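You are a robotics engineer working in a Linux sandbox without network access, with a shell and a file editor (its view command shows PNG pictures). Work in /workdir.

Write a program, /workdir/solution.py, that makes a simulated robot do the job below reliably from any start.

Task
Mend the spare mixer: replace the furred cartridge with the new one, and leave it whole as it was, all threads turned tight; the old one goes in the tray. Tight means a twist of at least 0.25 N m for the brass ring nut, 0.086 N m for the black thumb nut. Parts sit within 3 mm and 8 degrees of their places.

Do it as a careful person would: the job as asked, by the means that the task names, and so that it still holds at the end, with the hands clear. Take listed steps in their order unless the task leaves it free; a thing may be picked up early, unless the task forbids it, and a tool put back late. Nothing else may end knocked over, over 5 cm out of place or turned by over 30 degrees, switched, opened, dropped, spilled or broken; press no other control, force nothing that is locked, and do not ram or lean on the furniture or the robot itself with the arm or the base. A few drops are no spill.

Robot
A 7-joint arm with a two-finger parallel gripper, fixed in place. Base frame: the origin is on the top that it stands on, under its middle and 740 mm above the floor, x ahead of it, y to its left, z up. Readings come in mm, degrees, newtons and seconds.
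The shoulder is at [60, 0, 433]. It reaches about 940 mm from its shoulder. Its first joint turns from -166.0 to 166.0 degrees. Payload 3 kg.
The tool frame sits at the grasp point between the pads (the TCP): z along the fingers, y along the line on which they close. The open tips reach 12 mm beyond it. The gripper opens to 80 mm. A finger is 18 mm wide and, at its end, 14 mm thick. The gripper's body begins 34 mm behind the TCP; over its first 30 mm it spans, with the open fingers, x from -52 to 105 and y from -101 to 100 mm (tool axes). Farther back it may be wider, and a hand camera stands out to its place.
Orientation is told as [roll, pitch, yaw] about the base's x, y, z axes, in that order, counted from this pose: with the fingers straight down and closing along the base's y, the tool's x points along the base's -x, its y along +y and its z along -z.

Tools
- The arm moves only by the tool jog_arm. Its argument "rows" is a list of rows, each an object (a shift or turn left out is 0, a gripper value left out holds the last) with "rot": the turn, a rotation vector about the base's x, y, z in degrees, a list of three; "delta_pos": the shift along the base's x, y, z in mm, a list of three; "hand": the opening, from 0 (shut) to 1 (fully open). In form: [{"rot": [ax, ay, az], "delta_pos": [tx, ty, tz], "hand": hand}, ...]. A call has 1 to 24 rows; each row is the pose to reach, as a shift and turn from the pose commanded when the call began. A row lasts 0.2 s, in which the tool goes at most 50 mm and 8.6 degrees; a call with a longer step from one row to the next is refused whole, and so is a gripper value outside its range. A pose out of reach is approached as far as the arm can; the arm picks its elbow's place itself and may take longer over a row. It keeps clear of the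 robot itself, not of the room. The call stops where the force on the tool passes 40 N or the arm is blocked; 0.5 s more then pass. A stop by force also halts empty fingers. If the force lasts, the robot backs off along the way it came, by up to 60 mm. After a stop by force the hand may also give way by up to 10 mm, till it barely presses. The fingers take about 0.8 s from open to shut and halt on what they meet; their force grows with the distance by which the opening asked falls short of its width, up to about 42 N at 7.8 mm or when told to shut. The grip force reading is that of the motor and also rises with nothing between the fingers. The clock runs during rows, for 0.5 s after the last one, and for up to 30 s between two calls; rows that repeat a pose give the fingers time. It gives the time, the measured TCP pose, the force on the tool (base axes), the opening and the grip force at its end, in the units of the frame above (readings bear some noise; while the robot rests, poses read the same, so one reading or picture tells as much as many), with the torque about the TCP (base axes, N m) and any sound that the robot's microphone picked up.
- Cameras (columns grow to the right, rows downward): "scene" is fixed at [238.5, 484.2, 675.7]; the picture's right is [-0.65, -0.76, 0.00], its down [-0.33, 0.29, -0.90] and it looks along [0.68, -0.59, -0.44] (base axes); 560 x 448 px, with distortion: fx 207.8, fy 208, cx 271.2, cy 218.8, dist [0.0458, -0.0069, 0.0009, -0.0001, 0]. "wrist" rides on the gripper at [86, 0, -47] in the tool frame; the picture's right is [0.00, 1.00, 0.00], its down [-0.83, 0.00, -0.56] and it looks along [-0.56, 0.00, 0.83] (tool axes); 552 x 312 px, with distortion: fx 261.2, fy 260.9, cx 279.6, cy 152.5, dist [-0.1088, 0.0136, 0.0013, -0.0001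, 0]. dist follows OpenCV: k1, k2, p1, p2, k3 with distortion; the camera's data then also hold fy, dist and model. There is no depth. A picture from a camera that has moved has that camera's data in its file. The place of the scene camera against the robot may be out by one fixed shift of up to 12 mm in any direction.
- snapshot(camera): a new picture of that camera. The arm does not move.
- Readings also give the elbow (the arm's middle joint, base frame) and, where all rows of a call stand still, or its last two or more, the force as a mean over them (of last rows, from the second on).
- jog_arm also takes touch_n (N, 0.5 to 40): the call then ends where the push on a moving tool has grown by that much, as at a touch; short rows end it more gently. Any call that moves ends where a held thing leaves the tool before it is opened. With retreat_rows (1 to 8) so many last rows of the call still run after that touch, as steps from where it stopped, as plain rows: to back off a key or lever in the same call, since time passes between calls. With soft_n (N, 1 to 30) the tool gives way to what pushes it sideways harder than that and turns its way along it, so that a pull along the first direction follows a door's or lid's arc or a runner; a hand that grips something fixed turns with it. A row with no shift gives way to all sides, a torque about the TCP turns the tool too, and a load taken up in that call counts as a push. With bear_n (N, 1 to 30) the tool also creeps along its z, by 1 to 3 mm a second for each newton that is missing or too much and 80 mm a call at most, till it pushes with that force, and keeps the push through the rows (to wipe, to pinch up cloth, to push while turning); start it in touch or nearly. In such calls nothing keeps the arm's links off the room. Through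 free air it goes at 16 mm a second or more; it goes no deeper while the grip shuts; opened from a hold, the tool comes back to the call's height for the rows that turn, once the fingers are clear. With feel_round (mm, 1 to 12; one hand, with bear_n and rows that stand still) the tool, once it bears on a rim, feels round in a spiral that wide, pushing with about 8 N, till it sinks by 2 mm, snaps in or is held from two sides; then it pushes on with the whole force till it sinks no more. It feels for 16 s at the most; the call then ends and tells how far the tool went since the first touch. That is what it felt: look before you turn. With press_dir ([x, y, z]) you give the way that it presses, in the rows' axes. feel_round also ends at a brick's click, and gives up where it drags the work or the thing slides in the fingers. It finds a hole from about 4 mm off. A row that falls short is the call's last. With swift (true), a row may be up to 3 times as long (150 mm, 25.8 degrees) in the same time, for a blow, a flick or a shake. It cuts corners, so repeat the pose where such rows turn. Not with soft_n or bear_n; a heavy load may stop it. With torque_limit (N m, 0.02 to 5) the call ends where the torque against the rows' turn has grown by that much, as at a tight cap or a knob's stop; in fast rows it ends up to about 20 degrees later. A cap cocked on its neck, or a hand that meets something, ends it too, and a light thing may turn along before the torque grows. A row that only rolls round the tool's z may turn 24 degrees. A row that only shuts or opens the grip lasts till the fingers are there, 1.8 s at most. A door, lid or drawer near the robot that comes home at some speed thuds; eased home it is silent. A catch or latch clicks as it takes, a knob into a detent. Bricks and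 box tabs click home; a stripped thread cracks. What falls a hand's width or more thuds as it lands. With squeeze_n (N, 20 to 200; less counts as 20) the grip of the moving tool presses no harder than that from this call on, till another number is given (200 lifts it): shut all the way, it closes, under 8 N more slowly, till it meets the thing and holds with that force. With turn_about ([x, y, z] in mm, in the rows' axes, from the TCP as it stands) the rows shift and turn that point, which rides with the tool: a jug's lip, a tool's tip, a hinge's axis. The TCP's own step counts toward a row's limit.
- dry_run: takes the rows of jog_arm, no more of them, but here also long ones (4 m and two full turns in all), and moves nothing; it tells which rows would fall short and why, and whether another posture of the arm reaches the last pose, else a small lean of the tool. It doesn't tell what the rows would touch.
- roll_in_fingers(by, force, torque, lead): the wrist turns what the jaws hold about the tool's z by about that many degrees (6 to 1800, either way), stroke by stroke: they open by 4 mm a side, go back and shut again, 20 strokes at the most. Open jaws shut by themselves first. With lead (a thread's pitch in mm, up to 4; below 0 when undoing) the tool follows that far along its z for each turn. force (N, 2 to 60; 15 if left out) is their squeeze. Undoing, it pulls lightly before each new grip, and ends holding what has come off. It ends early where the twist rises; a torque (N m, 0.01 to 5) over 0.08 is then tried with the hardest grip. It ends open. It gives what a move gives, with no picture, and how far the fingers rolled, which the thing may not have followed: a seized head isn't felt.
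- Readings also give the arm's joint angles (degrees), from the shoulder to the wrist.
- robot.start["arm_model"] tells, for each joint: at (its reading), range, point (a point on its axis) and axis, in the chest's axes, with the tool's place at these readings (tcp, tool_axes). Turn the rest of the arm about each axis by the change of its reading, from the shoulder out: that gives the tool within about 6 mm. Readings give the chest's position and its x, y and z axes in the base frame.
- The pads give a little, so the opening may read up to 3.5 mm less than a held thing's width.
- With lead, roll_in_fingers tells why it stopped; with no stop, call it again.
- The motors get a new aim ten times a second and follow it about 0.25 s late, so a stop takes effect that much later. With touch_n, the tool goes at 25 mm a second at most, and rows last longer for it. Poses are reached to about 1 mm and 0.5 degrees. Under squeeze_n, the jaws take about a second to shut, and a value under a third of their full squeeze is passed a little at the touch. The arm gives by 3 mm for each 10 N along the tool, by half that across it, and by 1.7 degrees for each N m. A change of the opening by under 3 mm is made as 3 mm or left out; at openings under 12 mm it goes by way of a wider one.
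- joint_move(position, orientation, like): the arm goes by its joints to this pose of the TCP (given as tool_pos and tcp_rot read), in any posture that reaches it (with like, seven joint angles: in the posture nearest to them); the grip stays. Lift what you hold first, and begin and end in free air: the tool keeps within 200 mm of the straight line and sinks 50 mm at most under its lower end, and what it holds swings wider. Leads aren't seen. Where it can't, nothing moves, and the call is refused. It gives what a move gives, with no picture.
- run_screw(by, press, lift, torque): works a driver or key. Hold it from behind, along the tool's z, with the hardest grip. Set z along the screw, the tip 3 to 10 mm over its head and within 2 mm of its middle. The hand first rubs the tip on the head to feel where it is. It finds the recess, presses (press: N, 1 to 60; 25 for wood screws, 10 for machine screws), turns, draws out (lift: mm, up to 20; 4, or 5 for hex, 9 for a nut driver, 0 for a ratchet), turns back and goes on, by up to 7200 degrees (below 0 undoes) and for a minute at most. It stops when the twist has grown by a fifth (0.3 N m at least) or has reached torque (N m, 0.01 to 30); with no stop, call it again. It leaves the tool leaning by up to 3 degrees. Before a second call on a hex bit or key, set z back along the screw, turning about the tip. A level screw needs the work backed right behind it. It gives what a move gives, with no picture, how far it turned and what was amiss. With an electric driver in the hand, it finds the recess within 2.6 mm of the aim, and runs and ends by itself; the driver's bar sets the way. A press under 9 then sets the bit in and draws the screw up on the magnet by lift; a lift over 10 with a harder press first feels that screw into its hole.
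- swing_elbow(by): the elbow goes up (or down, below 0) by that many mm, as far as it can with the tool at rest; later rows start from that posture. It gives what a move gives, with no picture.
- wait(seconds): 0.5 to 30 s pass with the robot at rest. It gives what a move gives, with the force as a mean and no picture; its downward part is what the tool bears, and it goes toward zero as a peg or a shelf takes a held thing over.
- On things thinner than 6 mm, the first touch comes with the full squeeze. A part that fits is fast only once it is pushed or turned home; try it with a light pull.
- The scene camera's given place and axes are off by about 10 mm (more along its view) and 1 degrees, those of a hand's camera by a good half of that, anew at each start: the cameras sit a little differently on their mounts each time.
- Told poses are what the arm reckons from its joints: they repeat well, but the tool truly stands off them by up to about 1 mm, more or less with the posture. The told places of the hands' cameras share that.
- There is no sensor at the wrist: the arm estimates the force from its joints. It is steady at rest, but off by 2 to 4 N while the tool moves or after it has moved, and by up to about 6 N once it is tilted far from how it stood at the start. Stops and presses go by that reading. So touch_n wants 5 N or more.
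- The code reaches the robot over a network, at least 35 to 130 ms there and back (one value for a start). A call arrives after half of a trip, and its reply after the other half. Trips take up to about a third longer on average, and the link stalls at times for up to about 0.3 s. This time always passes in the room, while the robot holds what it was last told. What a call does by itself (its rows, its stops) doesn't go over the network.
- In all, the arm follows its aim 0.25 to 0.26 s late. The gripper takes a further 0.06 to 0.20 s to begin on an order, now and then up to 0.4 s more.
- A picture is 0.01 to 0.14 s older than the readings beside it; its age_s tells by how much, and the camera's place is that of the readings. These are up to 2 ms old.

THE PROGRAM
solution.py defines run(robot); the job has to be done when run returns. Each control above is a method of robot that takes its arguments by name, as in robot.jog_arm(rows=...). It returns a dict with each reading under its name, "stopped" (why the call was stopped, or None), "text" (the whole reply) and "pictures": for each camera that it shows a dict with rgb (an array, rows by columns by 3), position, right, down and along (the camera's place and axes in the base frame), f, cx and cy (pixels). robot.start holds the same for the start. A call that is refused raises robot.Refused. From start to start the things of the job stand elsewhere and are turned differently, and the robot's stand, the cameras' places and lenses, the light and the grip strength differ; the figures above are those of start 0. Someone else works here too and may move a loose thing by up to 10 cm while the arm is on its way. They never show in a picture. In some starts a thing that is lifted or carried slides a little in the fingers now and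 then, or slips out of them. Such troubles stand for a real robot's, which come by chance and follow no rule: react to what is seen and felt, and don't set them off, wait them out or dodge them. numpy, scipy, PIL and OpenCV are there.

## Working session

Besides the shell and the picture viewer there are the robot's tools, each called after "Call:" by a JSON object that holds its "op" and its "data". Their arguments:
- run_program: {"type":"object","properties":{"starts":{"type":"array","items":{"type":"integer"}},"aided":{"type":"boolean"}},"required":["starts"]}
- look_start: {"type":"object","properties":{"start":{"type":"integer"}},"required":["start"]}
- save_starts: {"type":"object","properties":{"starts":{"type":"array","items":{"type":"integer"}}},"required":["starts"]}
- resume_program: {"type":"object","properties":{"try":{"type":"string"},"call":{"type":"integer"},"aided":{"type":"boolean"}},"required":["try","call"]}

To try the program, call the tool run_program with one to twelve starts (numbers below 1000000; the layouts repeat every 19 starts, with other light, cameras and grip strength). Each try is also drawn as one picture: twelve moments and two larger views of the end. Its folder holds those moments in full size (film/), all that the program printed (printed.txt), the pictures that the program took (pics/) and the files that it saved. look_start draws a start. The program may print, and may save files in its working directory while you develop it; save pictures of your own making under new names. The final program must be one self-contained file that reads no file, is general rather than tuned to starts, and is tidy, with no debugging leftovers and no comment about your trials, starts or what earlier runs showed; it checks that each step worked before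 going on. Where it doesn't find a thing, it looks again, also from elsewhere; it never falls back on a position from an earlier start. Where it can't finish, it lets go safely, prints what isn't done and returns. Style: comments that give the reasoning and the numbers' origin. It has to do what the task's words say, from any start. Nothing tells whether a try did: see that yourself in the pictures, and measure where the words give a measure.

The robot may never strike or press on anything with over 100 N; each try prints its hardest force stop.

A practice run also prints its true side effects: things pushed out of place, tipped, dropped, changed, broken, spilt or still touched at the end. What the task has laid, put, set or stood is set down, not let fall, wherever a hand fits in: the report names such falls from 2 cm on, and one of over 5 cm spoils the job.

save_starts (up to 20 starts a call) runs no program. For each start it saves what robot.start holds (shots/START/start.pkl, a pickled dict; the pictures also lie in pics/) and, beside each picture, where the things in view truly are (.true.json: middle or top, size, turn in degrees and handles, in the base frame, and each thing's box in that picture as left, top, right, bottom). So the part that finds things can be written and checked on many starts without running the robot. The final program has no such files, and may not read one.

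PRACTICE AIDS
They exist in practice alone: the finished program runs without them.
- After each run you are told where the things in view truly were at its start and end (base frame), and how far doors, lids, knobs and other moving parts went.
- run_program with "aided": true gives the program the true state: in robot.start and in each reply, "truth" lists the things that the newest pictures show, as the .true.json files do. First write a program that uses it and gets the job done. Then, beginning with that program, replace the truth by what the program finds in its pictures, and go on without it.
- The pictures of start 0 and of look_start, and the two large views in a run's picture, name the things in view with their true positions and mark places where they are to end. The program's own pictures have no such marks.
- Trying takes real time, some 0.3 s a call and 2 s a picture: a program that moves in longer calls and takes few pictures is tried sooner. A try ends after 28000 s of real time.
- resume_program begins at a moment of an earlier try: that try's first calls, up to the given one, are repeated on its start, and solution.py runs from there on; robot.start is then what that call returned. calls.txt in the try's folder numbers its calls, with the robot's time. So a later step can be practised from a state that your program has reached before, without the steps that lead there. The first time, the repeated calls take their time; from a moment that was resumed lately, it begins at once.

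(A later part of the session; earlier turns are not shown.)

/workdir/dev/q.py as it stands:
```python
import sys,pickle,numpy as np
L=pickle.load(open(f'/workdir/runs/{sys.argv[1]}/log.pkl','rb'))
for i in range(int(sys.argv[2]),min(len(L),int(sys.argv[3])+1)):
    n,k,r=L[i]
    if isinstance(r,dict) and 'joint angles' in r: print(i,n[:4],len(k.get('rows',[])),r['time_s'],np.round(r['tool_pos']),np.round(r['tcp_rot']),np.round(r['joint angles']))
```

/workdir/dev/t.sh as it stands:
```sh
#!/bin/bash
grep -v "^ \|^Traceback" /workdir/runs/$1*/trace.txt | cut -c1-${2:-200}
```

```bash
cd /workdir && cat src/h_job.py
```

```text
# ------------------------------------------------------------------- the job

STROKE = 240.0          # of the wrist's 328 degrees
THREAD = 1100.0         # both nuts go three turns and a little from catching to tight
PITCH = {THUMB_NUT: 0.7, RING_NUT: 1.5}
TIGHT = {THUMB_NUT: 0.086, RING_NUT: 0.25}
PUSH = 31.0             # push fits take up to 25 N, and the force reading is up to 4 N off


class Fitter(Handler):
    """The work on the mixer."""

    def __init__(self, robot):
        super().__init__(robot)
        self.felt = []

    # ---- the mixer's axis

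    def feel_axis(self):
        """A grip on something fast pulls the hand onto its middle, along the line on which the fingers close."""
        tool = self.arm.pose
        self.felt.append((tool.R[:2, 1], tool.R[:2, 1] @ tool.p[:2]))
        trace("felt", self.arm.at[5], tool.R[:2, 1] @ (tool.p - self.bench.mixer.p)[:2], self.on_axis(0) - self.bench.mixer.p, "q3", self.arm.reply["joint angles"][2], self.arm.opening)

    def on_axis(self, z):
        """A point of the mixer's axis: the last grips decide, and the pictures where they leave it open."""
        lines = self.felt[-10:] + [(0.3 * way, 0.3 * way @ self.bench.mixer.p[:2]) for way in np.eye(2)]
        return at_height(np.linalg.lstsq(*map(np.array, zip(*lines)), rcond=None)[0], z)

    def go_over_mixer(self, aim, opening=None):
        """Travel to an aim over the mixer, and check that the mixer is still there."""
        self.travel(aim, opening)
        pose = self.confirm(MIXER)
        if apart(pose.p, self.on_axis(0)) > 3 or abs(wrap(pose.yaw - self.bench.mixer.yaw)) > 2:
            self.missed = MIXER
            raise Setback("the mixer has shifted")

    def see_on_mixer(self, part, attitudes):
        """The likeness and pose of a part on the mixer, in its seat or caught higher up, from two sides."""
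        bench, views = self.bench, []
        for yaw in sorted((easiest(bench.mixer.yaw + angle, bench.mixer.p) for angle in (-45, 60)),
                          key=lambda yaw: abs(yaw - self.arm.aim[5])):
            self.go_over_mixer(aim_at(self.on_axis(CLEAR + 10), yaw), WIDE)
            views.append(self.arm.look())
        others = bench.things(part)
        guesses = [Pose(self.on_axis(z), bench.mixer.R @ attitude)
                   for z in np.arange(part.seat, entry(part) + 3, 6) for attitude in attitudes]
        pose, score = max((fit_pose(views, part.solids, guess, (12, 8, 5, 3, 2), (3, 3, 3), (3, 3, 5), others)
                           for guess in guesses), key=second)
        if pose.tilt > 6:
            pose, score = best_near(views, part, pose, others)
        trace("seated", part.name, score, [painted(view, part, pose) for view in views], pose.p - bench.seat(part).p, pose.tilt, wrap(pose.yaw - bench.mixer.yaw))
        return score * max(painted(view, part, pose) for view in views), pose

    # ---- taking apart

    def grip_aim(self, part, yaw):
        """The aim for a part on the mixer. For a grip below LOWEST, the hand swings the palm off the stud."""
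        z = self.bench.where[part].p[2] + part.grip
        if z < LOWEST and part not in PITCH:
            return aim_at(self.on_axis(z), yaw, 40 * towards(yaw + 90))
        return aim_at(self.on_axis(max(z, LOWEST)), yaw)

    def grip_in_place(self, part, yaw):
        """Shut the fingers on a part that is on the mixer."""
        arm, aim = self.arm, self.grip_aim(part, yaw)
        self.go_over_mixer(raised(aim, max(30, CLEAR - aim[2])), part.width + PLAY)
        arm.go(raised(aim, 25))
        self.close_on(part, aim, part.width)
        self.feel_axis()
        self.held.p = arm.pose.into(self.on_axis(self.bench.where[part].p[2]))

    def twist(self, part, angle):
        """One stroke with a nut, following its thread."""
        arm = self.arm
        rows = int(abs(angle) / 20) + 1
        way = aim_at(Z * max(PITCH[part] * angle / 360, LOWEST - 0.5 - arm.aim[2]), angle)
        if not arm.follow([arm.aim + way * row / rows for row in range(1, rows + 1)]):
            raise Setback(f"the {part.name} jams")
        self.feel_axis()

    def regrip(self, part, yaw):
        arm = self.arm
        arm.open(part.width + 12)
        arm.go(self.grip_aim(part, arm.aim[5]))
        arm.go(self.grip_aim(part, yaw))
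        arm.shut(part, part.width)
        self.feel_axis()

    def comes_off(self):
        """A light pull: 3 mm are 10 N if the nut is on its thread, and the hand then stays behind."""
        arm = self.arm
        aim, before = arm.aim, arm.at[2]
        arm.go(raised(aim, before + 3 - aim[2]), step=1.6)
        loose = arm.at[2] - before > 1.8
        trace("pull", before - aim[2], arm.at[2] - before, arm.force[2])
        arm.go(aim)
        return loose

    def unscrew(self, part):
        start = easy_yaw(self.bench.mixer.p) - STROKE / 2
        self.grip_in_place(part, start)
        for stroke in range(1, 11):
            self.twist(part, STROKE)
            if stroke * STROKE > THREAD / 2 and self.comes_off():
                return
            self.regrip(part, start)
            foot = self.on_axis(part.seat + PITCH[part] * min(stroke * STROKE, THREAD) / 360)
            self.held = self.arm.pose.inverse() @ upright(foot, start)
        raise Setback(f"the {part.name} doesn't come off its thread")

    def take_off(self, part):
        """Take a part off the mixer and lift it clear."""
        arm, pose = self.arm, self.bench.where[part]
        if part in PITCH:
            self.unscrew(part)
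        else:
            self.grip_in_place(part, easiest(pose.yaw + part.ways[0], pose.p))
        aim = np.r_[self.on_axis(arm.aim[2]), arm.aim[3:]]
        if not (arm.go(raised(aim, 20), step=2.5) and arm.go(raised(aim, entry(part) + 25 - pose.p[2]), step=8)):
            raise Setback(f"the {part.name} is stuck")

    def take(self, part):
        """Get a part into the fingers, wherever it is."""
        pose = self.bench.where[part]
        if self.bench.on_mixer(part) and pose.tilt < 20 and apart(pose.out(Z * part.grip), self.on_axis(0)) < 6:
            self.take_off(part)
        else:
            self.pick(part)

    def remove(self, part):
        """See to it that a part is off the mixer and out of its way."""
        bench = self.bench
        if BODY[0].distance(bench.mixer.into(bench.where[part].out(part.points) * (1, 1, 0))) < 40:
            self.take(part)
            self.put_down(self.free_spots())
            self.confirm(part)

    def discard(self, part):
        """Stand a part in the tray, from the mixer or from wherever it has got to."""
        if not self.bench.on_mixer(part):
            self.stand_ready(part)
        tray = self.locate(TRAY)
        spots = [(np.hypot(x, y) / 5, at_height(tray.out([x, y, 0]), tray.p[2] + TRAY_FLOOR))
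                 for x in range(-12, 13, 6) for y in range(-36, 37, 12)]
        self.take(part)
        self.put_down(spots, margin=3, tips=(0, 6, 12, 18), into=TRAY)
        self.confirm(part)

    # ---- building up

    def stand_ready(self, part):
        """Get a part upright in a place where the hand can take it as the mixer needs it."""
        for _ in range(2 * TRIES):      # turning it over takes two grips
            if self.ready(part, self.get_at(part)[0]):
                return
            self.pick(part)
            self.put_down(self.free_spots())
            self.locate(part)
        raise Trouble(f"the {part.name} won't stand upright")

    def lower_on(self, part, yaw, foot):
        """Lower the held part along the mixer's axis till its foot is at this height, or the palm at the stud.

        The fits have about 1 mm of play. Where it lands on a rim instead, it is lifted and
        tried a little turned and aside, first across the fingers, where it is known least.
        """
        arm = self.arm

        def aim(height, x=0, y=0, angle=0):
            aim = aim_at(self.on_axis(height), yaw + angle)
            aim[:3] += pose_of(aim).R @ ([x, y, 0] - self.held.p)
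            return raised(aim, max(0, LOWEST - aim[2]))

        self.go_over_mixer(aim(entry(part) + 25))
        straight = self.check_hold()
        for aside in ((0, 0, 0), (0.7, 0, 0), (-0.7, 0, 0), (0, 0.7, 3), (0, -0.7, -3), (1.4, 0, -2), (-1.4, 0, 2),
                      (0, 0, 6), (0, 0, -6), (2.2, 0, 0), (-2.2, 0, 0)):
            if not straight:
                raise Setback(f"the {part.name} sits askew in the fingers")
            arm.feel(aim(entry(part) + 5, *aside), step=4)
            arm.settle(arm.aim)
            arm.feel(aim(foot - 2, *aside), step=2)
            if arm.at[2] > aim(foot + 2)[2]:
                straight = self.check_hold()
            trace("lower", part.name, aside, (arm.pose @ self.held).p[2], arm.reply["contact_force"], arm.at - aim(foot, *aside))
            if arm.at[2] < aim(foot + 2)[2] + 0.5:
                self.bench.note(part, self.bench.seat(part))
                return
            arm.go(aim(entry(part) + 8, *aside), step=8)
            straight = self.check_hold()
        raise Setback(f"the {part.name} doesn't go on")

    def press(self):
        """Push down, ever harder up to PUSH, till the hand sinks no more; then ease off."""
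        arm, zero = self.arm, self.arm.force[2]
        for _ in range(15):
            # The robot stops at 40 N in all, and the arm gives 3 mm for each 10 N.
            before, lack = arm.at[2], min(PUSH + zero - arm.force[2], 37 - np.linalg.norm(arm.force))
            if not arm.go(raised(arm.aim, -min(7, 0.3 * lack)), step=2) or (lack < 3 and before - arm.at[2] < 0.3):
                break
            trace("press", arm.at[2], arm.aim[2], arm.reply["contact_force"], arm.reply.get("heard"))
        arm.go(raised(arm.aim, arm.at[2] - arm.aim[2]))

    def push_in_cartridge(self, yaw):
        """Its seal bites 14 mm over the seat. Where the lug then stops on the rim, a small turn finds the notch."""
        arm = self.arm
        self.lower_on(NEW, yaw, NEW.seat + 16)
        for angle in (0, 4, -4, 8, -8):
            arm.go(np.r_[arm.aim[:5], yaw + angle])
            self.press()
            self.check_hold()
            if (arm.pose @ self.held).p[2] < NEW.seat + 4:
                break
        arm.go(np.r_[arm.aim[:5], yaw])

    def click_on_collar(self, yaw):
        """The stud keeps a gripping hand from following it down, so the fingertips press on its top."""
        arm = self.arm
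        arm.heard = ""
        self.lower_on(COLLAR, yaw, COLLAR.seat)
        self.let_go()
        top = aim_at(self.on_axis(COLLAR.seat + COLLAR.points[:, 2].max() + 12), yaw)
        arm.go(raised(top, 20), opening=30)
        arm.feel(top, step=2)
        self.press()
        if "snap" not in arm.heard:
            raise Setback("the collar doesn't click on")

    def slip_on_lever(self, yaw):
        """It goes on as the stem's square is turned, and then over the spout within their play."""
        self.lower_on(LEVER, yaw + wrap(self.bench.where[NEW].yaw - self.bench.mixer.yaw) / 2, LEVER.seat)
        self.arm.go(np.r_[self.arm.aim[:5], yaw])

    def screw_on(self, part):
        """Start a nut on its thread, run it down till the fingers slide on it, and try its twist."""
        arm = self.arm
        start = easy_yaw(self.bench.mixer.p) + STROKE / 2
        self.lower_on(part, start, part.seat + PITCH[part] * THREAD / 360)
        for _ in range(3):
            self.twist(part, -STROKE)
            if not self.comes_off():
                break
            self.regrip(part, start)
        else:
            raise Setback(f"the {part.name} doesn't catch its thread")
        for _ in np.arange(0, THREAD, STROKE):      # it may have caught only at the end of that stroke
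            self.regrip(part, start)
            self.twist(part, -STROKE)
        self.regrip(part, start - 100)
        arm.holding = None
        for force in (20, 30, 40):
            arm.note(self.robot.roll_in_fingers(by=360, force=force, torque=1.5 * TIGHT[part], lead=PITCH[part]))
            arm.aim = arm.at
            if "rose to the torque" in arm.reply["text"]:
                return
        raise Setback(f"the {part.name} doesn't get tight")

    def refit(self, part):
        """Put a part on the mixer and check that it sits right. One that sits wrong there comes off first."""
        bench = self.bench
        if bench.on_mixer(part):
            self.remove(part)
            self.locate(part)
        self.stand_ready(part)
        self.pick(part)
        if part in PITCH:
            self.screw_on(part)
        else:
            fit = {NEW: self.push_in_cartridge, COLLAR: self.click_on_collar, LEVER: self.slip_on_lever}[part]
            fit(self.yaw_to_fit(self.held))
        self.let_go()
        like, pose = self.see_on_mixer(part, [np.eye(3)])
        # The job allows 3 mm and 8 degrees; the picture tells them to about 1 mm and 1.5 degrees.
        if like < SURE or abs(pose.p[2] - part.seat) > 2 or max(pose.tilt, abs(wrap(pose.yaw - bench.mixer.yaw))) > 6.5:
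            raise Setback(f"the {part.name} doesn't sit right")
        bench.note(part, pose)

    # ---- setbacks

    def free_hand(self, part):
        """Put down a part that is still being carried, let go of any other, and lift the hand clear."""
        arm, bench = self.arm, self.bench
        if self.held:
            bench.note(part, arm.pose @ self.held)
        if arm.holding and not bench.on_mixer(part):
            self.check_hold()
            self.put_down(self.free_spots())
        elif arm.aim[2] < CLEAR or self.held:
            self.let_go()
        arm.go(raised(arm.aim, max(0, CLEAR - arm.aim[2])))

    def recover(self, part):
        """After a setback, see where things have got to."""
        bench = self.bench
        self.free_hand(part)
        if self.missed is MIXER:
            self.felt = []
            self.locate(MIXER)
        self.missed = None
        like, pose = 0, None
        if apart(bench.where[part].p, bench.mixer.p) < 90:
            steepest = 80 if part in (LEVER, COLLAR, RING_NUT) else 25      # those can hang on the stud's tip
            tilts = [tilt * towards(way) for tilt in range(10, steepest, 13) for way in range(0, 360, 20)]
            like, pose = self.see_on_mixer(part, turn([np.zeros(3), *tilts]))
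        # Some fit is always found on the mixer's many edges, so a fair one counts only if the part is nowhere else.
        if like < 0.72:
            try:
                pose = self.locate(part)
            except Trouble:
                if like < SURE:
                    raise
        bench.note(part, pose)

    def persist(self, step, part):
        """Do a step, and begin it anew after each setback."""
        for attempt in range(TRIES):
            try:
                if attempt:
                    self.recover(part)
                return step(part)
            except Setback as setback:
                trace("SETBACK", setback)
                print(f"Setback: {setback}.")
        raise Trouble(f"{TRIES} tries with the {part.name} have failed")


def run(robot):
    fitter = Fitter(robot)
    steps = [(fitter.locate, NEW, "found")]
    steps += [(fitter.remove, part, "taken off") for part in (THUMB_NUT, LEVER, COLLAR, RING_NUT)]
    steps += [(fitter.discard, OLD, "put in the tray")]
    steps += [(fitter.refit, part, "fitted") for part in (NEW, RING_NUT, COLLAR, LEVER, THUMB_NUT)]
    try:
        fitter.survey()
        if fitter.bench.where[NEW].tilt > 45:       # standing it up takes room, so it comes first
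            steps.insert(1, (fitter.stand_ready, NEW, "stood up"))
        while steps:
            fitter.persist(*steps[0][:2])
            steps.pop(0)
        fitter.arm.go(raised(fitter.arm.aim, 100))
        print("The mixer is mended.")
    except (Trouble, Setback, robot.Refused) as trouble:
        trace("TROUBLE", trouble)
        print(f"Stopped, since {trouble}. Not done:", ", ".join(f"{part.name} {state}" for _, part, state in steps))
        with contextlib.suppress(Trouble, Setback, robot.Refused):
            fitter.free_hand(steps[0][1])
```

```bash
cd /workdir && cat src/f_bench.py && cat /tmp/s1.py; dev/t.sh 036_start159 200 | head -30; python dev/q.py 036_start159 0 12
```

```text
# ----------------------------------------------------------------- the bench

# Measured in pictures of the hand: its flat body, the box and the camera at its sides, the flange, the wrist.
HAND = [Block((-22, -103, -105), (22, 103, -34)), Block((-53, -25, -95), (-22, 25, -44)),
        Block((22, -28, -100), (110, 28, -36)), Block((-46, -103, -145), (46, 103, -100)),
        Block((-60, -60, -290), (60, 60, -145))]
HAND_CORNERS = np.vstack([block.corners for block in HAND])
# The robot's own foot plate, which juts out over the table, and its first link.
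STAND = [Block((-190, -110, 0), (160, 232, 100)), Round((100, 95), (500, 95), pose=Pose(SHOULDER * X))]


class Bench:
    """What stands where, and how much room that leaves the hand."""

    CELL, HALF = 10, 600        # of the map of the table

    def __init__(self, mixer, views):
        self.board = mixer      # the mixer's frame as it was found; the mixer itself stands loose
        self.where = {MIXER: mixer}
        self.where.update({part: self.seat(part) for part in (OLD, RING_NUT, COLLAR, LEVER, THUMB_NUT)})
        self.cells = mixer.out(level_grid((0, 0), self.HALF, self.CELL, 0))
        table = self.map_table(views)
        self.fixed, self.fixed_points = [(STAND, Pose())], hull_points(STAND)
        leaflet = self.find_leaflet(views)
        if leaflet:
            sheet = (leaflet @ LEAFLET.pose).out(np.mgrid[-210:211:14, 0:309:14, -40:1:40].reshape(3, -1).T)
            self.fixed, self.fixed_points = self.fixed + [([LEAFLET], leaflet)], np.vstack([self.fixed_points, sheet])
            table &= ~Block((-210, 0, -1), (210, 300, 1), pose=leaflet).holds(self.cells)
        self.to_edge = self.CELL * ndimage.distance_transform_edt(table)

    def map_table(self, views):
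        """The cells that show wood or board. The closing bridges glare and what stands on them."""
        top = np.any([view.shows(self.cells, view.paint("wood") + view.paint("blue")) for view in views], axis=0)
        pieces = ndimage.label(ndimage.binary_opening(top, iterations=2))[0]
        top = pieces == np.argmax(np.bincount(pieces.ravel())[1:]) + 1
        return ndimage.binary_fill_holes(ndimage.binary_closing(top, np.ones((3, 15))))

    def find_leaflet(self, views):
        """The leaflet's pose, or None: where its slanted sheet covers most paper and least table in the pictures."""
        sheet = LEAFLET.pose.out(np.mgrid[-200:201:20, 10:297:40, 0:1].T[0])
        space = self.cells + sheet[:, :1, None] * Z
        rays = np.array([view.camera.p - space for view in views])
        paints = [view.paint("paper") - 2 * (view.paint("wood") + view.paint("blue")) - 0.1 for view in views]
        votes = [view.sees(space, self.fixed) * view.sample(view.project(space), cv2.blur(paint, (9, 9)))[..., 0]
                 for view, paint in zip(views, paints)] / np.maximum(np.linalg.norm(rays, axis=-1), 200) ** 3
        guesses = []
        for yaw in range(0, 360, 3):
            facing = np.maximum(0, rays @ (turn(Z * (self.board.yaw + yaw)) @ LEAFLET.pose.R[:, 2]))
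            steps = np.round(upright((0, 0, 0), yaw).out(sheet) / self.CELL).astype(int)
            match = sum(np.roll(level, (-y, -x), (0, 1))
                        for level, row in zip(np.sum(votes * facing, 0), steps) for x, y, _ in row)
            guesses.append((match.max(), upright(self.cells.reshape(-1, 3)[match.argmax()], self.board.yaw + yaw)))
        # Its print has edges too, on which a single fit may stick.
        starts = [max(guesses, key=first)[1] @ Pose((x, y, 0)) for x in range(-50, 51, 25) for y in (-15, 0, 15)]
        pose, score = max((fit_pose(views, [LEAFLET], start, (12, 8, 5, 3), (10, 10, 0.001), FLAT[1], self.things())
                           for start in starts), key=second)
        trace("leaflet", score, pose.p, pose.yaw)
        return pose if score > 0.4 else None

    @property
    def mixer(self):
        return self.where[MIXER]

    def seat(self, part):
        return self.mixer @ Pose(Z * part.seat)

    def note(self, part, pose):
        """Keep a thing's pose. The parts on the mixer go along with it."""
        if part is MIXER:
            shift = pose @ self.mixer.inverse()
            self.where.update({rider: shift @ self.where[rider] for rider in filter(self.on_mixer, self.where)})
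        self.where[part] = pose

    def on_mixer(self, part):
        """Whether a part is in its seat or somewhere along the stud above it."""
        pose = self.where[part]
        return apart(pose.p, self.mixer.p) < 15 and OLD.seat - 5 < pose.p[2] < entry(part) + 2

    def cell_of(self, points):
        cells = np.round((np.clip(self.board.into(points), -self.HALF, self.HALF) + self.HALF) / self.CELL).astype(int)
        return cells[..., 1], cells[..., 0]

    def inland(self, points):
        """How far these points are from the edge of the free table top."""
        return self.to_edge[self.cell_of(points)]

    def levels(self, points, but=None):
        """The height of what lies under these points; nan beyond the table."""
        levels = np.where(self.inland(points) > 0, 0.0, np.nan)
        tops = [(BOARD, self.board, BOARD_TOP)]
        tops += [(part.shape[0], self.where[part], top) for part, top in ((MIXER, BODY[0].high[2]), (TRAY, TRAY_FLOOR))
                 if part in self.where and part is not but]
        for block, pose, top in tops:
            local = pose.into(points)
            levels[np.all(((local > block.low) & (local < block.high))[:, :2], 1)] = pose.p[2] + top
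        return levels

    def level(self, point, but=None):
        return self.levels(np.array([point]), but)[0]

    def ground(self, view, but):
        """The height of the bare ground that each pixel should show; -1 on known things and beyond the table."""
        pixels = np.indices(view.size).T.reshape(-1, 2)
        ground = np.full(len(pixels), -1.0)
        things = self.things(but) + [([BOARD], self.board)]
        for level in np.unique(np.nan_to_num(self.levels(self.cells.reshape(-1, 3), but))):
            points = view.on_level(pixels, level)
            there = self.levels(points, but) == level
            there[there] = view.sees(points[there], things)
            ground[there] = level
        return ground.reshape(view.size[::-1])

    def over_ground(self, points):
        return np.min(points[:, 2] - np.nan_to_num(self.levels(points)))

    def under_hand(self, aim):
        return self.over_ground(pose_of(aim).out(HAND_CORNERS))

    def under_fingers(self, aim, opening):
        tips = [(x, side * (opening / 2 + y), z)
                for x, y, z, side in itertools.product((-9, -3, 3, 9), (0, 9, 18), (4, 12), (-1, 1))]
        return self.over_ground(pose_of(aim).out(tips))

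    def things(self, but=None):
        """The (solids, pose) that may hide a part or be taken for it. A coloured part may lie on a small grey one."""
        return self.fixed + [(part.solids, pose) for part, pose in self.where.items() if part is not but
                             and (but in GREY or part not in GREY or self.on_mixer(part))]

    def obstacles(self, but=None):
        return np.vstack([self.fixed_points] + [pose.out(part.points) for part, pose in self.where.items()
                                                if part is not but])

    def hazards(self):
        """The obstacles, and the room over the mixer's neck, where a lost part may have stuck."""
        return np.vstack([self.obstacles(), *(self.mixer.out(circle(27) + z * Z) for z in range(125, 206, 10))])

    def blocks(self, part, shift):
        """Whether a part would run into something as it slides by this shift, deeper than it may seem to be now."""
        points = self.where[part].out(part.middle + 0.85 * (part.points - part.middle))
        points = points + np.linspace(0 * shift, shift, 8)[:, None]
        things = [(other.solids, pose) for other, pose in self.where.items() if other is not part]
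        sunk = sum(solid.holds(pose.into(points)).sum(1)
                   for solids, pose in self.fixed + things + [([BOARD], self.board)] for solid in solids)
        return sunk.max() > 1.3 * sunk[0]

    def props_up(self, part, pose):
        """Whether a ledge or another thing is near enough for a part at this pose to lean on it."""
        points = pose.out(part.points)
        return np.ptp(self.levels(points, part)) != 0 or cdist(points, self.obstacles(part)).min() < 10

    def carrying_way(self, part, start, goal):
        """Corners of the way on which a fall does least harm: over bare table, and far from its edge."""
        tops, obstacles = np.zeros(self.to_edge.shape), self.obstacles(part)
        np.maximum.at(tops, self.cell_of(obstacles), obstacles[:, 2])
        tops = ndimage.gaussian_filter(ndimage.maximum_filter(tops, 2 * round(part.radius / self.CELL) + 3), 1)
        harm = 1 + tops / 6 + np.maximum(0, 180 - self.to_edge) / 25
        # Nearer to the shoulder than this, the arm folds up.
        harm += np.maximum(0, 370 - np.linalg.norm((self.cells - SHOULDER)[..., :2], axis=-1)) / 10
        corners = np.vstack([at_height(start, 0), at_height(goal, 0), self.cells[40:84:4, 32:96:4].reshape(-1, 3)])
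        legs = np.linspace(corners[:, None], corners, 40)
        costs = harm[self.cell_of(legs)].mean(0) * np.linalg.norm(legs[-1] - legs[0], axis=-1) + 20
        onward, way = dijkstra(costs, indices=1, return_predecessors=True)[1], [0]
        while way[-1] != 1:
            way.append(onward[way[-1]])
        return corners[way]

    @staticmethod
    def gap(aim, obstacles, opening, load=()):
        """The least gap between the obstacles and the hand with its fingers and the blocks of its load."""
        tool = pose_of(aim)
        near = tool.into(obstacles[np.sum((obstacles - tool.out(-100 * Z)) ** 2, 1) < 230 ** 2])
        return min(block.distance(near) for block in (*HAND, *finger_solids(opening), *load))

    def room(self, aim, *others):
        """That gap, or the one under the hand's body if it is less."""
        return min(self.under_hand(aim), self.gap(aim, *others))
import glob,pickle,re,numpy as np
S={}
for f in glob.glob('/workdir/shots/*/start.pkl'): S[int(f.split('/')[-2])]=pickle.load(open(f,'rb'))
for f in glob.glob('/workdir/runs/0[123]*/log.pkl'):
    n=int(re.search(r'start(\d+)',f)[1])
    if n in S: continue
    try:
        L=pickle.load(open(f,'rb'))
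        if L[0][0]=='start' and L[0][2]['time_s']==0: S[n]=L[0][2]
    except Exception as e: pass
for n in sorted(S,key=lambda n:(n%19,n)): print(n%19,n,np.round(S[n]['tool_pos']).astype(int).tolist(),np.round(S[n]['tcp_rot']).astype(int).tolist(),np.round(S[n]['joint angles']).astype(int).tolist())
3 9s !! jog_arm ft_torque: [-0.03, -0.34, 0.01] | out of reach, approached as far as the arm can: row 1 (row 1: the arm would meet the robot's body; short by 11.0 mm and 6.0 degrees)
5 10s !! jog_arm ft_torque: [-0.02, -0.35, 0.01] | out of reach, approached as far as the arm can: row 1 (row 1: the arm would meet the robot's body; short by 16.0 mm and 7.0 degrees)
6 10s REFUSED joint_move it found no way there; nothing moved
8 11s !! jog_arm ft_torque: [-0.03, -0.32, 0.0] | out of reach, approached as far as the arm can: row 1 (row 1: the arm would meet the robot's body; short by 17.0 mm and 7.0 degrees)
9 11s REFUSED joint_move it found no way there; nothing moved
11 12s !! jog_arm ft_torque: [-0.03, -0.33, 0.01] | out of reach, approached as far as the arm can: row 1 (row 1: the arm would meet the robot's body; short by 7.0 mm and 7.0 degrees)
12 12s REFUSED joint_move it found no way there; nothing moved
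14 13s !! jog_arm ft_torque: [-0.04, -0.32, 0.0] | out of reach, approached as far as the arm can: row 1 (row 1: the arm would meet the robot's body; short by 10.0 mm and 7.0 degrees)
15 13s REFUSED joint_move it found no way there; nothing moved
17 14s !! jog_arm ft_torque: [-0.02, -0.33, 0.01] | out of reach, approached as far as the arm can: row 1 (row 1: the arm would meet the robot's body; short by 27.0 mm and 7.0 degrees)
18 14s REFUSED joint_move it found no way there; nothing moved
20 15s !! jog_arm ft_torque: [-0.02, -0.33, 0.02] | out of reach, approached as far as the arm can: row 1 (row 1: the arm would meet the robot's body; short by 24.0 mm and 7.0 degrees)
21 15s REFUSED joint_move it found no way there; nothing moved
22 15s leaflet 0.23 [410.8 469.5 0.00] -35.79
22 15s survey [193.2 474.7 0.00] 90.29 0.75 [88.6 0.51 -47.8]
22 15s sight tray ((0.98 [189.6 755.0 0.73] 1.55) (0.82 [189.8 750.0 8.83] 0.44))
22 15s sight new cartridge ((0.73 [253.6 641.7 9.9] 0.49) (0.55 [234.1 626.5 39.5] 110.01) (0.40 [218.2 612.7 25.6] 64.82))
23 22s !! jog_arm ft_torque: [-0.03, -0.33, 0.0] | out of reach, approached as far as the arm can: row 2 (row 2: the arm would meet the robot's body; short by 30.0 mm and 0.0 degrees)
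24 23s !! jog_arm ft_torque: [-0.03, -0.32, 0.0] | out of reach, approached as far as the arm can: row 1 (row 1: the arm would meet the robot's body; short by 3.0 mm and 3.0 degrees)
25 24s !! jog_arm ft_torque: [0.05, -0.26, 0.06] | out of reach, approached as far as the arm can: row 1 (row 1: the arm would meet the robot's body; short by 3.0 mm and 3.0 degrees)
26 24s !! jog_arm ft_torque: [-0.01, -0.24, -0.01] | out of reach, approached as far as the arm can: row 1 (row 1: the arm would meet the robot's body; short by 3.0 mm and 3.0 degrees)
27 25s !! jog_arm ft_torque: [-0.03, -0.1, -0.1] | out of reach, approached as far as the arm can: row 1 (row 1: the arm would meet the robot's body; short by 3.0 mm and 3.0 degrees)
28 26s !! jog_arm ft_torque: [-0.13, -0.15, -0.13] | out of reach, approached as far as the arm can: row 1 (row 1: the arm would meet the robot's body; short by 3.0 mm and 3.0 degrees)
29 27s !! jog_arm ft_torque: [-0.11, -0.16, -0.16] | out of reach, approached as far as the arm can: row 1 (row 1: the arm would meet the robot's body; short by 5.0 mm and 5.0 degrees)
30 27s REFUSED joint_move it found no way there; nothing moved
31 28s !! jog_arm ft_torque: [-0.1, -0.15, -0.15] | out of reach, approached as far as the arm can: row 2 (row 2: the arm would meet the robot's body; short by 10.0 mm and 7.0 degrees)
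32 28s !! jog_arm ft_torque: [-0.09, -0.15, -0.2] | out of reach, approached as far as the arm can: row 1 (row 1: the arm would meet the robot's body; short by 6.0 mm and 6.0 degrees)
33 29s !! jog_arm ft_torque: [-0.08, -0.16, -0.18] | out of reach, approached as far as the arm can: row 1 (row 1: the arm would meet the robot's body; short by 6.0 mm and 6.0 degrees)
34 30s !! jog_arm ft_torque: [-0.09, -0.15, -0.19] | out of reach, approached as far as the arm can: row 1 (row 1: the arm would meet the robot's body; short by 6.0 mm and 6.0 degrees)
35 31s !! jog_arm ft_torque: [-0.08, -0.14, -0.18] | out of reach, approached as far as the arm can: row 1 (row 1: the arm would meet the robot's body; short by 6.0 mm and 6.0 degrees)
0 star 0 0.0 [-167.  375.  460.] [0. 0. 0.] [ 50. -45.  59. 133.  38.  78.  90.]
1 jog_ 1 1.1 [-167.  375.  460.] [0. 0. 0.] [ 50. -45.  59. 133.  38.  78.  90.]
2 jog_ 24 7.8 [139. 485. 450.] [ -4.  32. 170.] [  -8.  -87.   70.  126.   52.   81. -129.]
3 jog_ 2 8.6 [141. 486. 450.] [ -4.  33. 171.] [  -8.  -87.   70.  127.   52.   80. -130.]
5 jog_ 11 9.8 [141. 486. 450.] [ -4.  33. 171.] [  -8.  -87.   70.  127.   52.   80. -130.]
8 jog_ 10 10.7 [141. 486. 450.] [ -4.  33. 171.] [  -8.  -87.   70.  127.   52.   80. -130.]
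11 jog_ 24 11.6 [141. 486. 450.] [ -4.  33. 171.] [  -8.  -87.   70.  127.   52.   80. -130.]
```

Call:
{"op": "save_starts", "data": {"starts": [1000,1001,1002,1003,1004,1005,1006,1007,1008,1009,1010,1011,1012,1013,1014,1015,1016,1017,1018,1019]}}

```text
shots/1000: start.pkl, pics/000_scene.true.json, pics/000_wrist.true.json
shots/1001: start.pkl, pics/000_scene.true.json, pics/000_wrist.true.json
shots/1002: start.pkl, pics/000_scene.true.json, pics/000_wrist.true.json
shots/1003: start.pkl, pics/000_scene.true.json, pics/000_wrist.true.json
shots/1004: start.pkl, pics/000_scene.true.json, pics/000_wrist.true.json
shots/1005: start.pkl, pics/000_scene.true.json, pics/000_wrist.true.json
shots/1006: start.pkl, pics/000_scene.true.json, pics/000_wrist.true.json
shots/1007: start.pkl, pics/000_scene.true.json, pics/000_wrist.true.json
shots/1008: start.pkl, pics/000_scene.true.json, pics/000_wrist.true.json
shots/1009: start.pkl, pics/000_scene.true.json, pics/000_wrist.true.json
shots/1010: start.pkl, pics/000_scene.true.json, pics/000_wrist.true.json
shots/1011: start.pkl, pics/000_scene.true.json, pics/000_wrist.true.json
shots/1012: start.pkl, pics/000_scene.true.json, pics/000_wrist.true.json
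shots/1013: start.pkl, pics/000_scene.true.json, pics/000_wrist.true.json
shots/1014: start.pkl, pics/000_scene.true.json, pics/000_wrist.true.json
shots/1015: start.pkl, pics/000_scene.true.json, pics/000_wrist.true.json
shots/1016: start.pkl, pics/000_scene.true.json, pics/000_wrist.true.json
shots/1017: start.pkl, pics/000_scene.true.json, pics/000_wrist.true.json
shots/1018: start.pkl, pics/000_scene.true.json, pics/000_wrist.true.json
shots/1019: start.pkl, pics/000_scene.true.json, pics/000_wrist.true.json
```

```bash
cd /workdir && python /tmp/s1.py 2>&1 | awk '{print}' | head -150; cat dev/wrap.py
```

```text
0 0 [522, 62, 354] [0, 0, 0] [5, -8, 3, 140, 1, 48, 7]
0 38 [451, -182, 436] [0, 0, 0] [-17, -21, -8, 140, -3, 61, -23]
0 57 [486, -158, 455] [0, 0, 0] [-17, -17, -3, 134, -1, 64, -20]
0 76 [460, 32, 419] [0, 0, 0] [3, -25, 2, 146, 1, 59, 4]
0 133 [483, -45, 446] [0, 0, 0] [-5, -22, -1, 139, 0, 62, -6]
0 1007 [413, 280, 418] [0, 0, 0] [36, -16, 2, 138, 1, 58, 38]
1 1 [304, 432, 437] [0, 0, 0] [57, -9, 3, 128, 1, 61, 60]
1 20 [272, 296, 450] [0, 0, 0] [51, -34, 3, 148, 2, 66, 53]
1 39 [93, 538, 378] [0, 0, 0] [87, 2, 0, 124, 0, 54, 87]
1 58 [13, 524, 437] [0, 0, 0] [74, -4, 21, 122, 2, 62, 94]
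1 77 [327, 353, 356] [0, 0, 0] [49, -12, 4, 144, 1, 48, 52]
1 96 [328, 416, 366] [0, 0, 0] [55, -4, 2, 134, 0, 50, 57]
1 115 [133, 409, 391] [0, 0, 0] [78, -20, 2, 146, 1, 54, 79]
1 153 [43, 402, 400] [0, 0, 0] [67, -26, 25, 147, 13, 57, 82]
1 1008 [-18, 540, 355] [0, 0, 0] [101, 4, -2, 125, 0, 50, 98]
2 2 [-13, 432, 422] [0, 0, 0] [58, -24, 39, 139, 17, 61, 86]
2 40 [397, 133, 408] [0, 0, 0] [18, -32, 3, 153, 2, 59, 20]
2 59 [-134, 466, 367] [0, 0, 0] [56, -5, 56, 132, 5, 51, 109]
2 78 [319, 425, 408] [0, 0, 0] [55, -7, 4, 130, 0, 57, 58]
2 135 [94, 419, 428] [0, 0, 0] [73, -22, 12, 142, 5, 60, 81]
2 154 [-145, 462, 458] [0, 0, 0] [80, -10, 33, 124, 6, 65, 109]
2 1009 [-10, 382, 376] [0, 0, 0] [62, -30, 38, 151, 22, 55, 83]
3 3 [186, 430, 355] [0, 0, 0] [72, -11, 2, 143, 0, 48, 73]
3 41 [396, 145, 361] [0, 0, 0] [22, -27, 1, 157, 1, 50, 23]
3 79 [388, 162, 379] [0, 0, 0] [24, -28, 2, 155, 1, 53, 25]
3 136 [216, 515, 373] [0, 0, 0] [73, 2, 0, 125, 0, 53, 73]
3 155 [137, 462, 459] [0, 0, 0] [78, -15, 3, 131, 1, 64, 80]
3 1010 [458, 75, 446] [0, 0, 0] [9, -26, 2, 143, 1, 63, 10]
4 4 [146, 436, 411] [0, 0, 0] [76, -16, 3, 140, 1, 57, 78]
4 99 [439, 125, 454] [0, 0, 0] [17, -27, 1, 143, 1, 64, 18]
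4 137 [434, 216, 382] [0, 0, 0] [28, -16, 2, 144, 1, 52, 30]
4 1011 [99, 428, 398] [0, 0, 0] [73, -18, 12, 143, 5, 55, 81]
5 5 [407, 264, 438] [0, 0, 0] [40, -20, -2, 138, -1, 61, 38]
5 62 [9, 382, 429] [0, 0, 0] [61, -34, 34, 147, 20, 64, 81]
5 81 [111, 454, 430] [0, 0, 0] [73, -16, 10, 136, 3, 60, 81]
5 138 [67, 547, 397] [0, 0, 0] [89, 2, 0, 121, 0, 57, 89]
5 1012 [292, 257, 414] [0, 0, 0] [46, -35, 2, 155, 1, 61, 47]
6 6 [380, 355, 389] [0, 0, 0] [45, -9, 3, 136, 1, 54, 48]
6 44 [92, 473, 451] [0, 0, 0] [74, -14, 12, 131, 3, 63, 84]
6 63 [-110, 463, 437] [0, 0, 0] [67, -12, 41, 128, 9, 62, 103]
6 120 [170, 336, 443] [0, 0, 0] [70, -36, 2, 151, 1, 65, 71]
6 139 [323, 362, 372] [0, 0, 0] [52, -13, 2, 142, 0, 50, 54]
6 1013 [351, 280, 371] [0, 0, 0] [41, -20, 3, 150, 1, 51, 43]
7 7 [57, 511, 353] [0, 0, 0] [88, -1, 2, 132, 0, 49, 90]
7 45 [68, 464, 409] [0, 0, 0] [64, -14, 24, 136, 7, 57, 84]
7 64 [173, 517, 436] [0, 0, 0] [76, -3, 2, 122, 0, 62, 78]
7 121 [28, 379, 368] [0, 0, 0] [66, -28, 29, 153, 16, 53, 82]
7 140 [399, 276, 430] [0, 0, 0] [52, -19, -12, 139, -5, 60, 43]
7 159 [-167, 375, 460] [0, 0, 0] [50, -45, 59, 133, 38, 78, 90]
7 1014 [445, 297, 453] [0, 0, 0] [35, -11, 2, 128, 0, 63, 37]
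8 8 [125, 379, 447] [0, 0, 0] [79, -30, 2, 146, 1, 64, 80]
8 46 [316, 284, 422] [0, 0, 0] [46, -29, 2, 149, 1, 60, 47]
8 65 [-12, 485, 403] [0, 0, 0] [46, -13, 51, 132, 12, 57, 89]
8 84 [341, 393, 377] [0, 0, 0] [51, -7, 4, 135, 1, 52, 54]
8 103 [157, 435, 416] [0, 0, 0] [75, -16, 2, 139, 1, 58, 77]
8 1015 [-52, 482, 444] [0, 0, 0] [53, -14, 48, 127, 12, 63, 94]
9 9 [77, 516, 383] [0, 0, 0] [79, -2, 9, 129, 0, 54, 88]
9 47 [-158, 505, 363] [0, 0, 0] [125, 5, -12, 123, 1, 52, 113]
9 85 [13, 378, 448] [0, 0, 0] [62, -36, 32, 145, 19, 68, 80]
9 123 [-123, 425, 459] [0, 0, 0] [100, -16, 12, 132, 4, 64, 110]
9 142 [303, 444, 405] [0, 0, 0] [58, -5, 3, 129, 0, 56, 61]
9 1016 [-172, 454, 431] [0, 0, 0] [107, -6, 10, 126, 1, 60, 116]
10 10 [489, 61, 369] [0, 0, 0] [6, -15, 2, 145, 1, 50, 8]
10 48 [451, 41, 451] [0, 0, 0] [4, -28, 2, 144, 1, 64, 5]
10 67 [468, 130, 420] [0, 0, 0] [15, -20, 2, 142, 1, 58, 17]
10 124 [358, 396, 373] [0, 0, 0] [50, -5, 3, 133, 0, 51, 53]
10 143 [487, 260, 406] [0, 0, 0] [27, -6, 4, 130, 0, 56, 31]
10 162 [402, 118, 434] [0, 0, 0] [18, -34, 2, 150, 1, 63, 18]
10 1017 [340, 303, 402] [0, 0, 0] [45, -22, 2, 146, 1, 56, 46]
11 11 [477, -7, 355] [0, 0, 0] [0, -16, -1, 149, 0, 48, -1]
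11 30 [432, 138, 421] [0, 0, 0] [18, -26, 2, 147, 1, 59, 20]
11 49 [107, 485, 411] [0, 0, 0] [75, -9, 9, 132, 2, 57, 83]
11 68 [492, 57, 389] [0, 0, 0] [5, -16, 2, 143, 1, 53, 7]
11 125 [398, 382, 448] [0, 0, 0] [46, -7, 2, 124, 0, 63, 48]
11 144 [454, 152, 441] [0, 0, 0] [19, -22, 2, 140, 1, 62, 20]
11 1018 [198, 510, 384] [0, 0, 0] [74, 0, 0, 126, 0, 54, 75]
12 12 [508, 234, 356] [0, 0, 0] [27, -2, 1, 132, 0, 49, 28]
12 50 [128, 404, 373] [0, 0, 0] [78, -20, 2, 149, 1, 51, 80]
12 69 [16, 501, 409] [0, 0, 0] [51, -9, 43, 129, 6, 57, 90]
12 107 [-14, 410, 414] [0, 0, 0] [60, -28, 38, 143, 19, 60, 85]
12 126 [47, 492, 401] [0, 0, 0] [61, -9, 30, 132, 5, 56, 88]
12 145 [436, 95, 456] [0, 0, 0] [15, -30, 0, 144, 0, 65, 14]
12 1000 [340, 293, 397] [0, 0, 0] [45, -22, 1, 148, 0, 55, 46]
12 1019 [354, 340, 446] [0, 0, 0] [47, -18, 2, 136, 1, 62, 49]
13 13 [154, 491, 370] [0, 0, 0] [77, -4, 2, 133, 0, 51, 79]
13 51 [419, 163, 377] [0, 0, 0] [23, -23, 1, 151, 1, 52, 24]
13 70 [430, 225, 432] [0, 0, 0] [30, -20, 2, 140, 0, 60, 31]
13 127 [42, 465, 442] [0, 0, 0] [56, -18, 34, 133, 11, 62, 84]
13 146 [424, 237, 455] [0, 0, 0] [32, -21, 2, 137, 0, 64, 33]
13 1001 [270, 440, 365] [0, 0, 0] [60, -5, 4, 135, 0, 50, 64]
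14 14 [277, 357, 453] [0, 0, 0] [57, -24, 1, 140, 1, 64, 58]
14 52 [421, -205, 424] [0, 0, 0] [-17, -23, -12, 143, -5, 59, -25]
14 71 [414, 26, 436] [0, 0, 0] [18, -36, -13, 151, -8, 64, 11]
14 128 [421, 257, 413] [0, 0, 0] [34, -17, 2, 140, 1, 57, 35]
14 1002 [513, 223, 354] [0, 0, 0] [26, -2, 1, 133, 0, 49, 26]
15 15 [538, 66, 412] [0, 0, 0] [5, -10, 3, 133, 1, 57, 7]
15 72 [460, 67, 449] [0, 0, 0] [8, -26, 2, 142, 1, 63, 9]
15 91 [407, -110, 361] [0, 0, 0] [-18, -27, 0, 157, 0, 50, -18]
15 129 [472, 115, 411] [0, 0, 0] [14, -20, 2, 143, 1, 57, 15]
15 148 [439, 169, 417] [0, 0, 0] [22, -22, 2, 144, 1, 58, 23]
15 1003 [385, -210, 426] [0, 0, 0] [-28, -28, -4, 148, -2, 60, -31]
16 16 [194, 411, 422] [0, 0, 0] [70, -19, 2, 141, 1, 59, 71]
16 54 [86, 424, 364] [0, 0, 0] [74, -16, 12, 147, 5, 49, 83]
16 73 [-64, 498, 427] [0, 0, 0] [53, -9, 49, 126, 8, 60, 98]
16 92 [-74, 418, 354] [0, 0, 0] [72, -15, 36, 145, 12, 48, 99]
16 111 [400, 288, 414] [0, 0, 0] [56, -17, -15, 139, -5, 57, 44]
16 130 [12, 552, 362] [0, 0, 0] [97, 6, -2, 122, 0, 52, 95]
16 149 [196, 410, 459] [0, 0, 0] [69, -21, 2, 137, 1, 64, 71]
16 1004 [74, 482, 408] [0, 0, 0] [67, -10, 21, 133, 4, 56, 85]
17 17 [40, 531, 416] [0, 0, 0] [84, -2, 8, 123, 0, 59, 92]
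17 55 [249, 435, 372] [0, 0, 0] [64, -8, 2, 137, 0, 51, 66]
17 74 [297, 277, 452] [0, 0, 0] [47, -34, 2, 148, 1, 66, 48]
17 93 [427, 231, 442] [0, 0, 0] [30, -20, 2, 138, 1, 62, 32]
17 131 [327, 414, 441] [0, 0, 0] [54, -10, 3, 128, 1, 62, 57]
17 1005 [308, 281, 368] [0, 0, 0] [48, -26, 0, 155, 0, 51, 48]
18 18 [177, 404, 453] [0, 0, 0] [71, -23, 3, 139, 1, 64, 73]
18 56 [492, 262, 431] [0, 0, 0] [28, -7, 4, 127, 0, 60, 31]
18 75 [114, 436, 432] [0, 0, 0] [74, -19, 8, 139, 3, 60, 80]
18 94 [240, 334, 458] [0, 0, 0] [60, -31, 2, 145, 1, 66, 61]
18 132 [-47, 440, 368] [0, 0, 0] [60, -16, 43, 141, 14, 51, 93]
18 151 [252, 357, 360] [0, 0, 0] [60, -19, 2, 150, 1, 49, 61]
18 1006 [-7, 414, 429] [0, 0, 0] [58, -28, 38, 142, 19, 63, 83]


# ===== dev wrapper =====
import pickle as _pk, traceback as _tb, time as _tm
_LOG=[]; _TR=[]; _REPLAY=None
def _fmt(a):
    if isinstance(a,(float,np.floating)): return f'{a:.2f}'
    if isinstance(a,np.ndarray): return '['+' '.join(f'{x:.1f}' if abs(x)>9 else f'{x:.2f}' for x in a.ravel())+']'
    if isinstance(a,(list,tuple)): return '('+' '.join(map(_fmt,a))+')'
    if isinstance(a,str) and '\n' in a: return ' | '.join(l for l in a.split('\n') if not l.startswith(('elbow','chest','joint','time_s','tool_pos','tcp_rot','contact_force','opening','grip_force','mean force','stops so')))
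    return str(a)
def trace(*a):
    t=next((r['time_s'] for _,_,r in _LOG[::-1] if isinstance(r,dict) and 'time_s' in r),0)
    _TR.append(f'{len(_LOG)-1} {t:.0f}s '+' '.join(map(_fmt,a)))
_FAULT=0; _DROPS=[]; _RNG=[]
def _inject(kw):
    import sys
    f=sys._getframe(3)
    if not _FAULT or f.f_code.co_name!='travel': return False
    arm=f.f_locals['arm']
    if not _RNG: _RNG.append(np.random.default_rng(int(_LOG[0][2]['pictures']['wrist']['rgb'].sum())))
    if not arm.holding or arm.holding in _DROPS or len(kw['rows'])<6 or _RNG[0].random()>_FAULT: return False
    _DROPS.append(arm.holding); k=int(_RNG[0].integers(0,len(kw['rows'])-2))
    kw['rows']=kw['rows'][:k+3]
    for row in kw['rows'][k:]: row['hand']=min(1,(arm.opening+8)/80)
    trace('INJECT',arm.holding.name); return True
class _Proxy:
    def __init__(s,robot,old=()):
        s._r=robot; s._old=list(old); s.Refused=robot.Refused
        s.start=s._old[0][2] if old else robot.start; _LOG.append(('start',{},s.start))
    def __getattr__(s,name):
        def call(**kw):
            if len(_LOG)<len(s._old):
                n,k,r=s._old[len(_LOG)]; assert n==name,(len(_LOG),n,name)
                if n=='jog_arm':
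                    d=np.abs(np.r_[k['rows'][-1]['delta_pos'],k['rows'][-1]['rot']]-np.r_[kw['rows'][-1]['delta_pos'],kw['rows'][-1]['rot']]).max()
                    if d>.5: trace('REPLAY DIFF',d)
                kw=k
            else:
                drop=name=='jog_arm' and _inject(kw)
                try: r=getattr(s._r,name)(**kw)
                except s.Refused as e: r=str(e)
                if drop: r['text']+='\nINJECTED: left the tool'
            _LOG.append((name,kw,r))
            if isinstance(r,str): trace('REFUSED',name,r); raise s.Refused(r)
            if r.get('heard') or (r.get('stopped') and 'touch_n' not in kw) or 'out of reach' in r['text']: trace('!!',name,r['text'])
            return r
        return call
_run=run
def run(robot):
    old=_pk.load(open(_REPLAY[0],'rb'))[:_REPLAY[1]+1] if _REPLAY else ()
    try: _run(_Proxy(robot,old))
    except Exception: e=_tb.format_exc(); _TR.append(e); print(e[-400:])
    finally:
        trace('END cpu',_tm.process_time()); print(_TR[-1])
        open('trace.txt','w').write('\n'.join(_TR)+'\n'); _pk.dump(_LOG,open('log.pkl','wb'))
```

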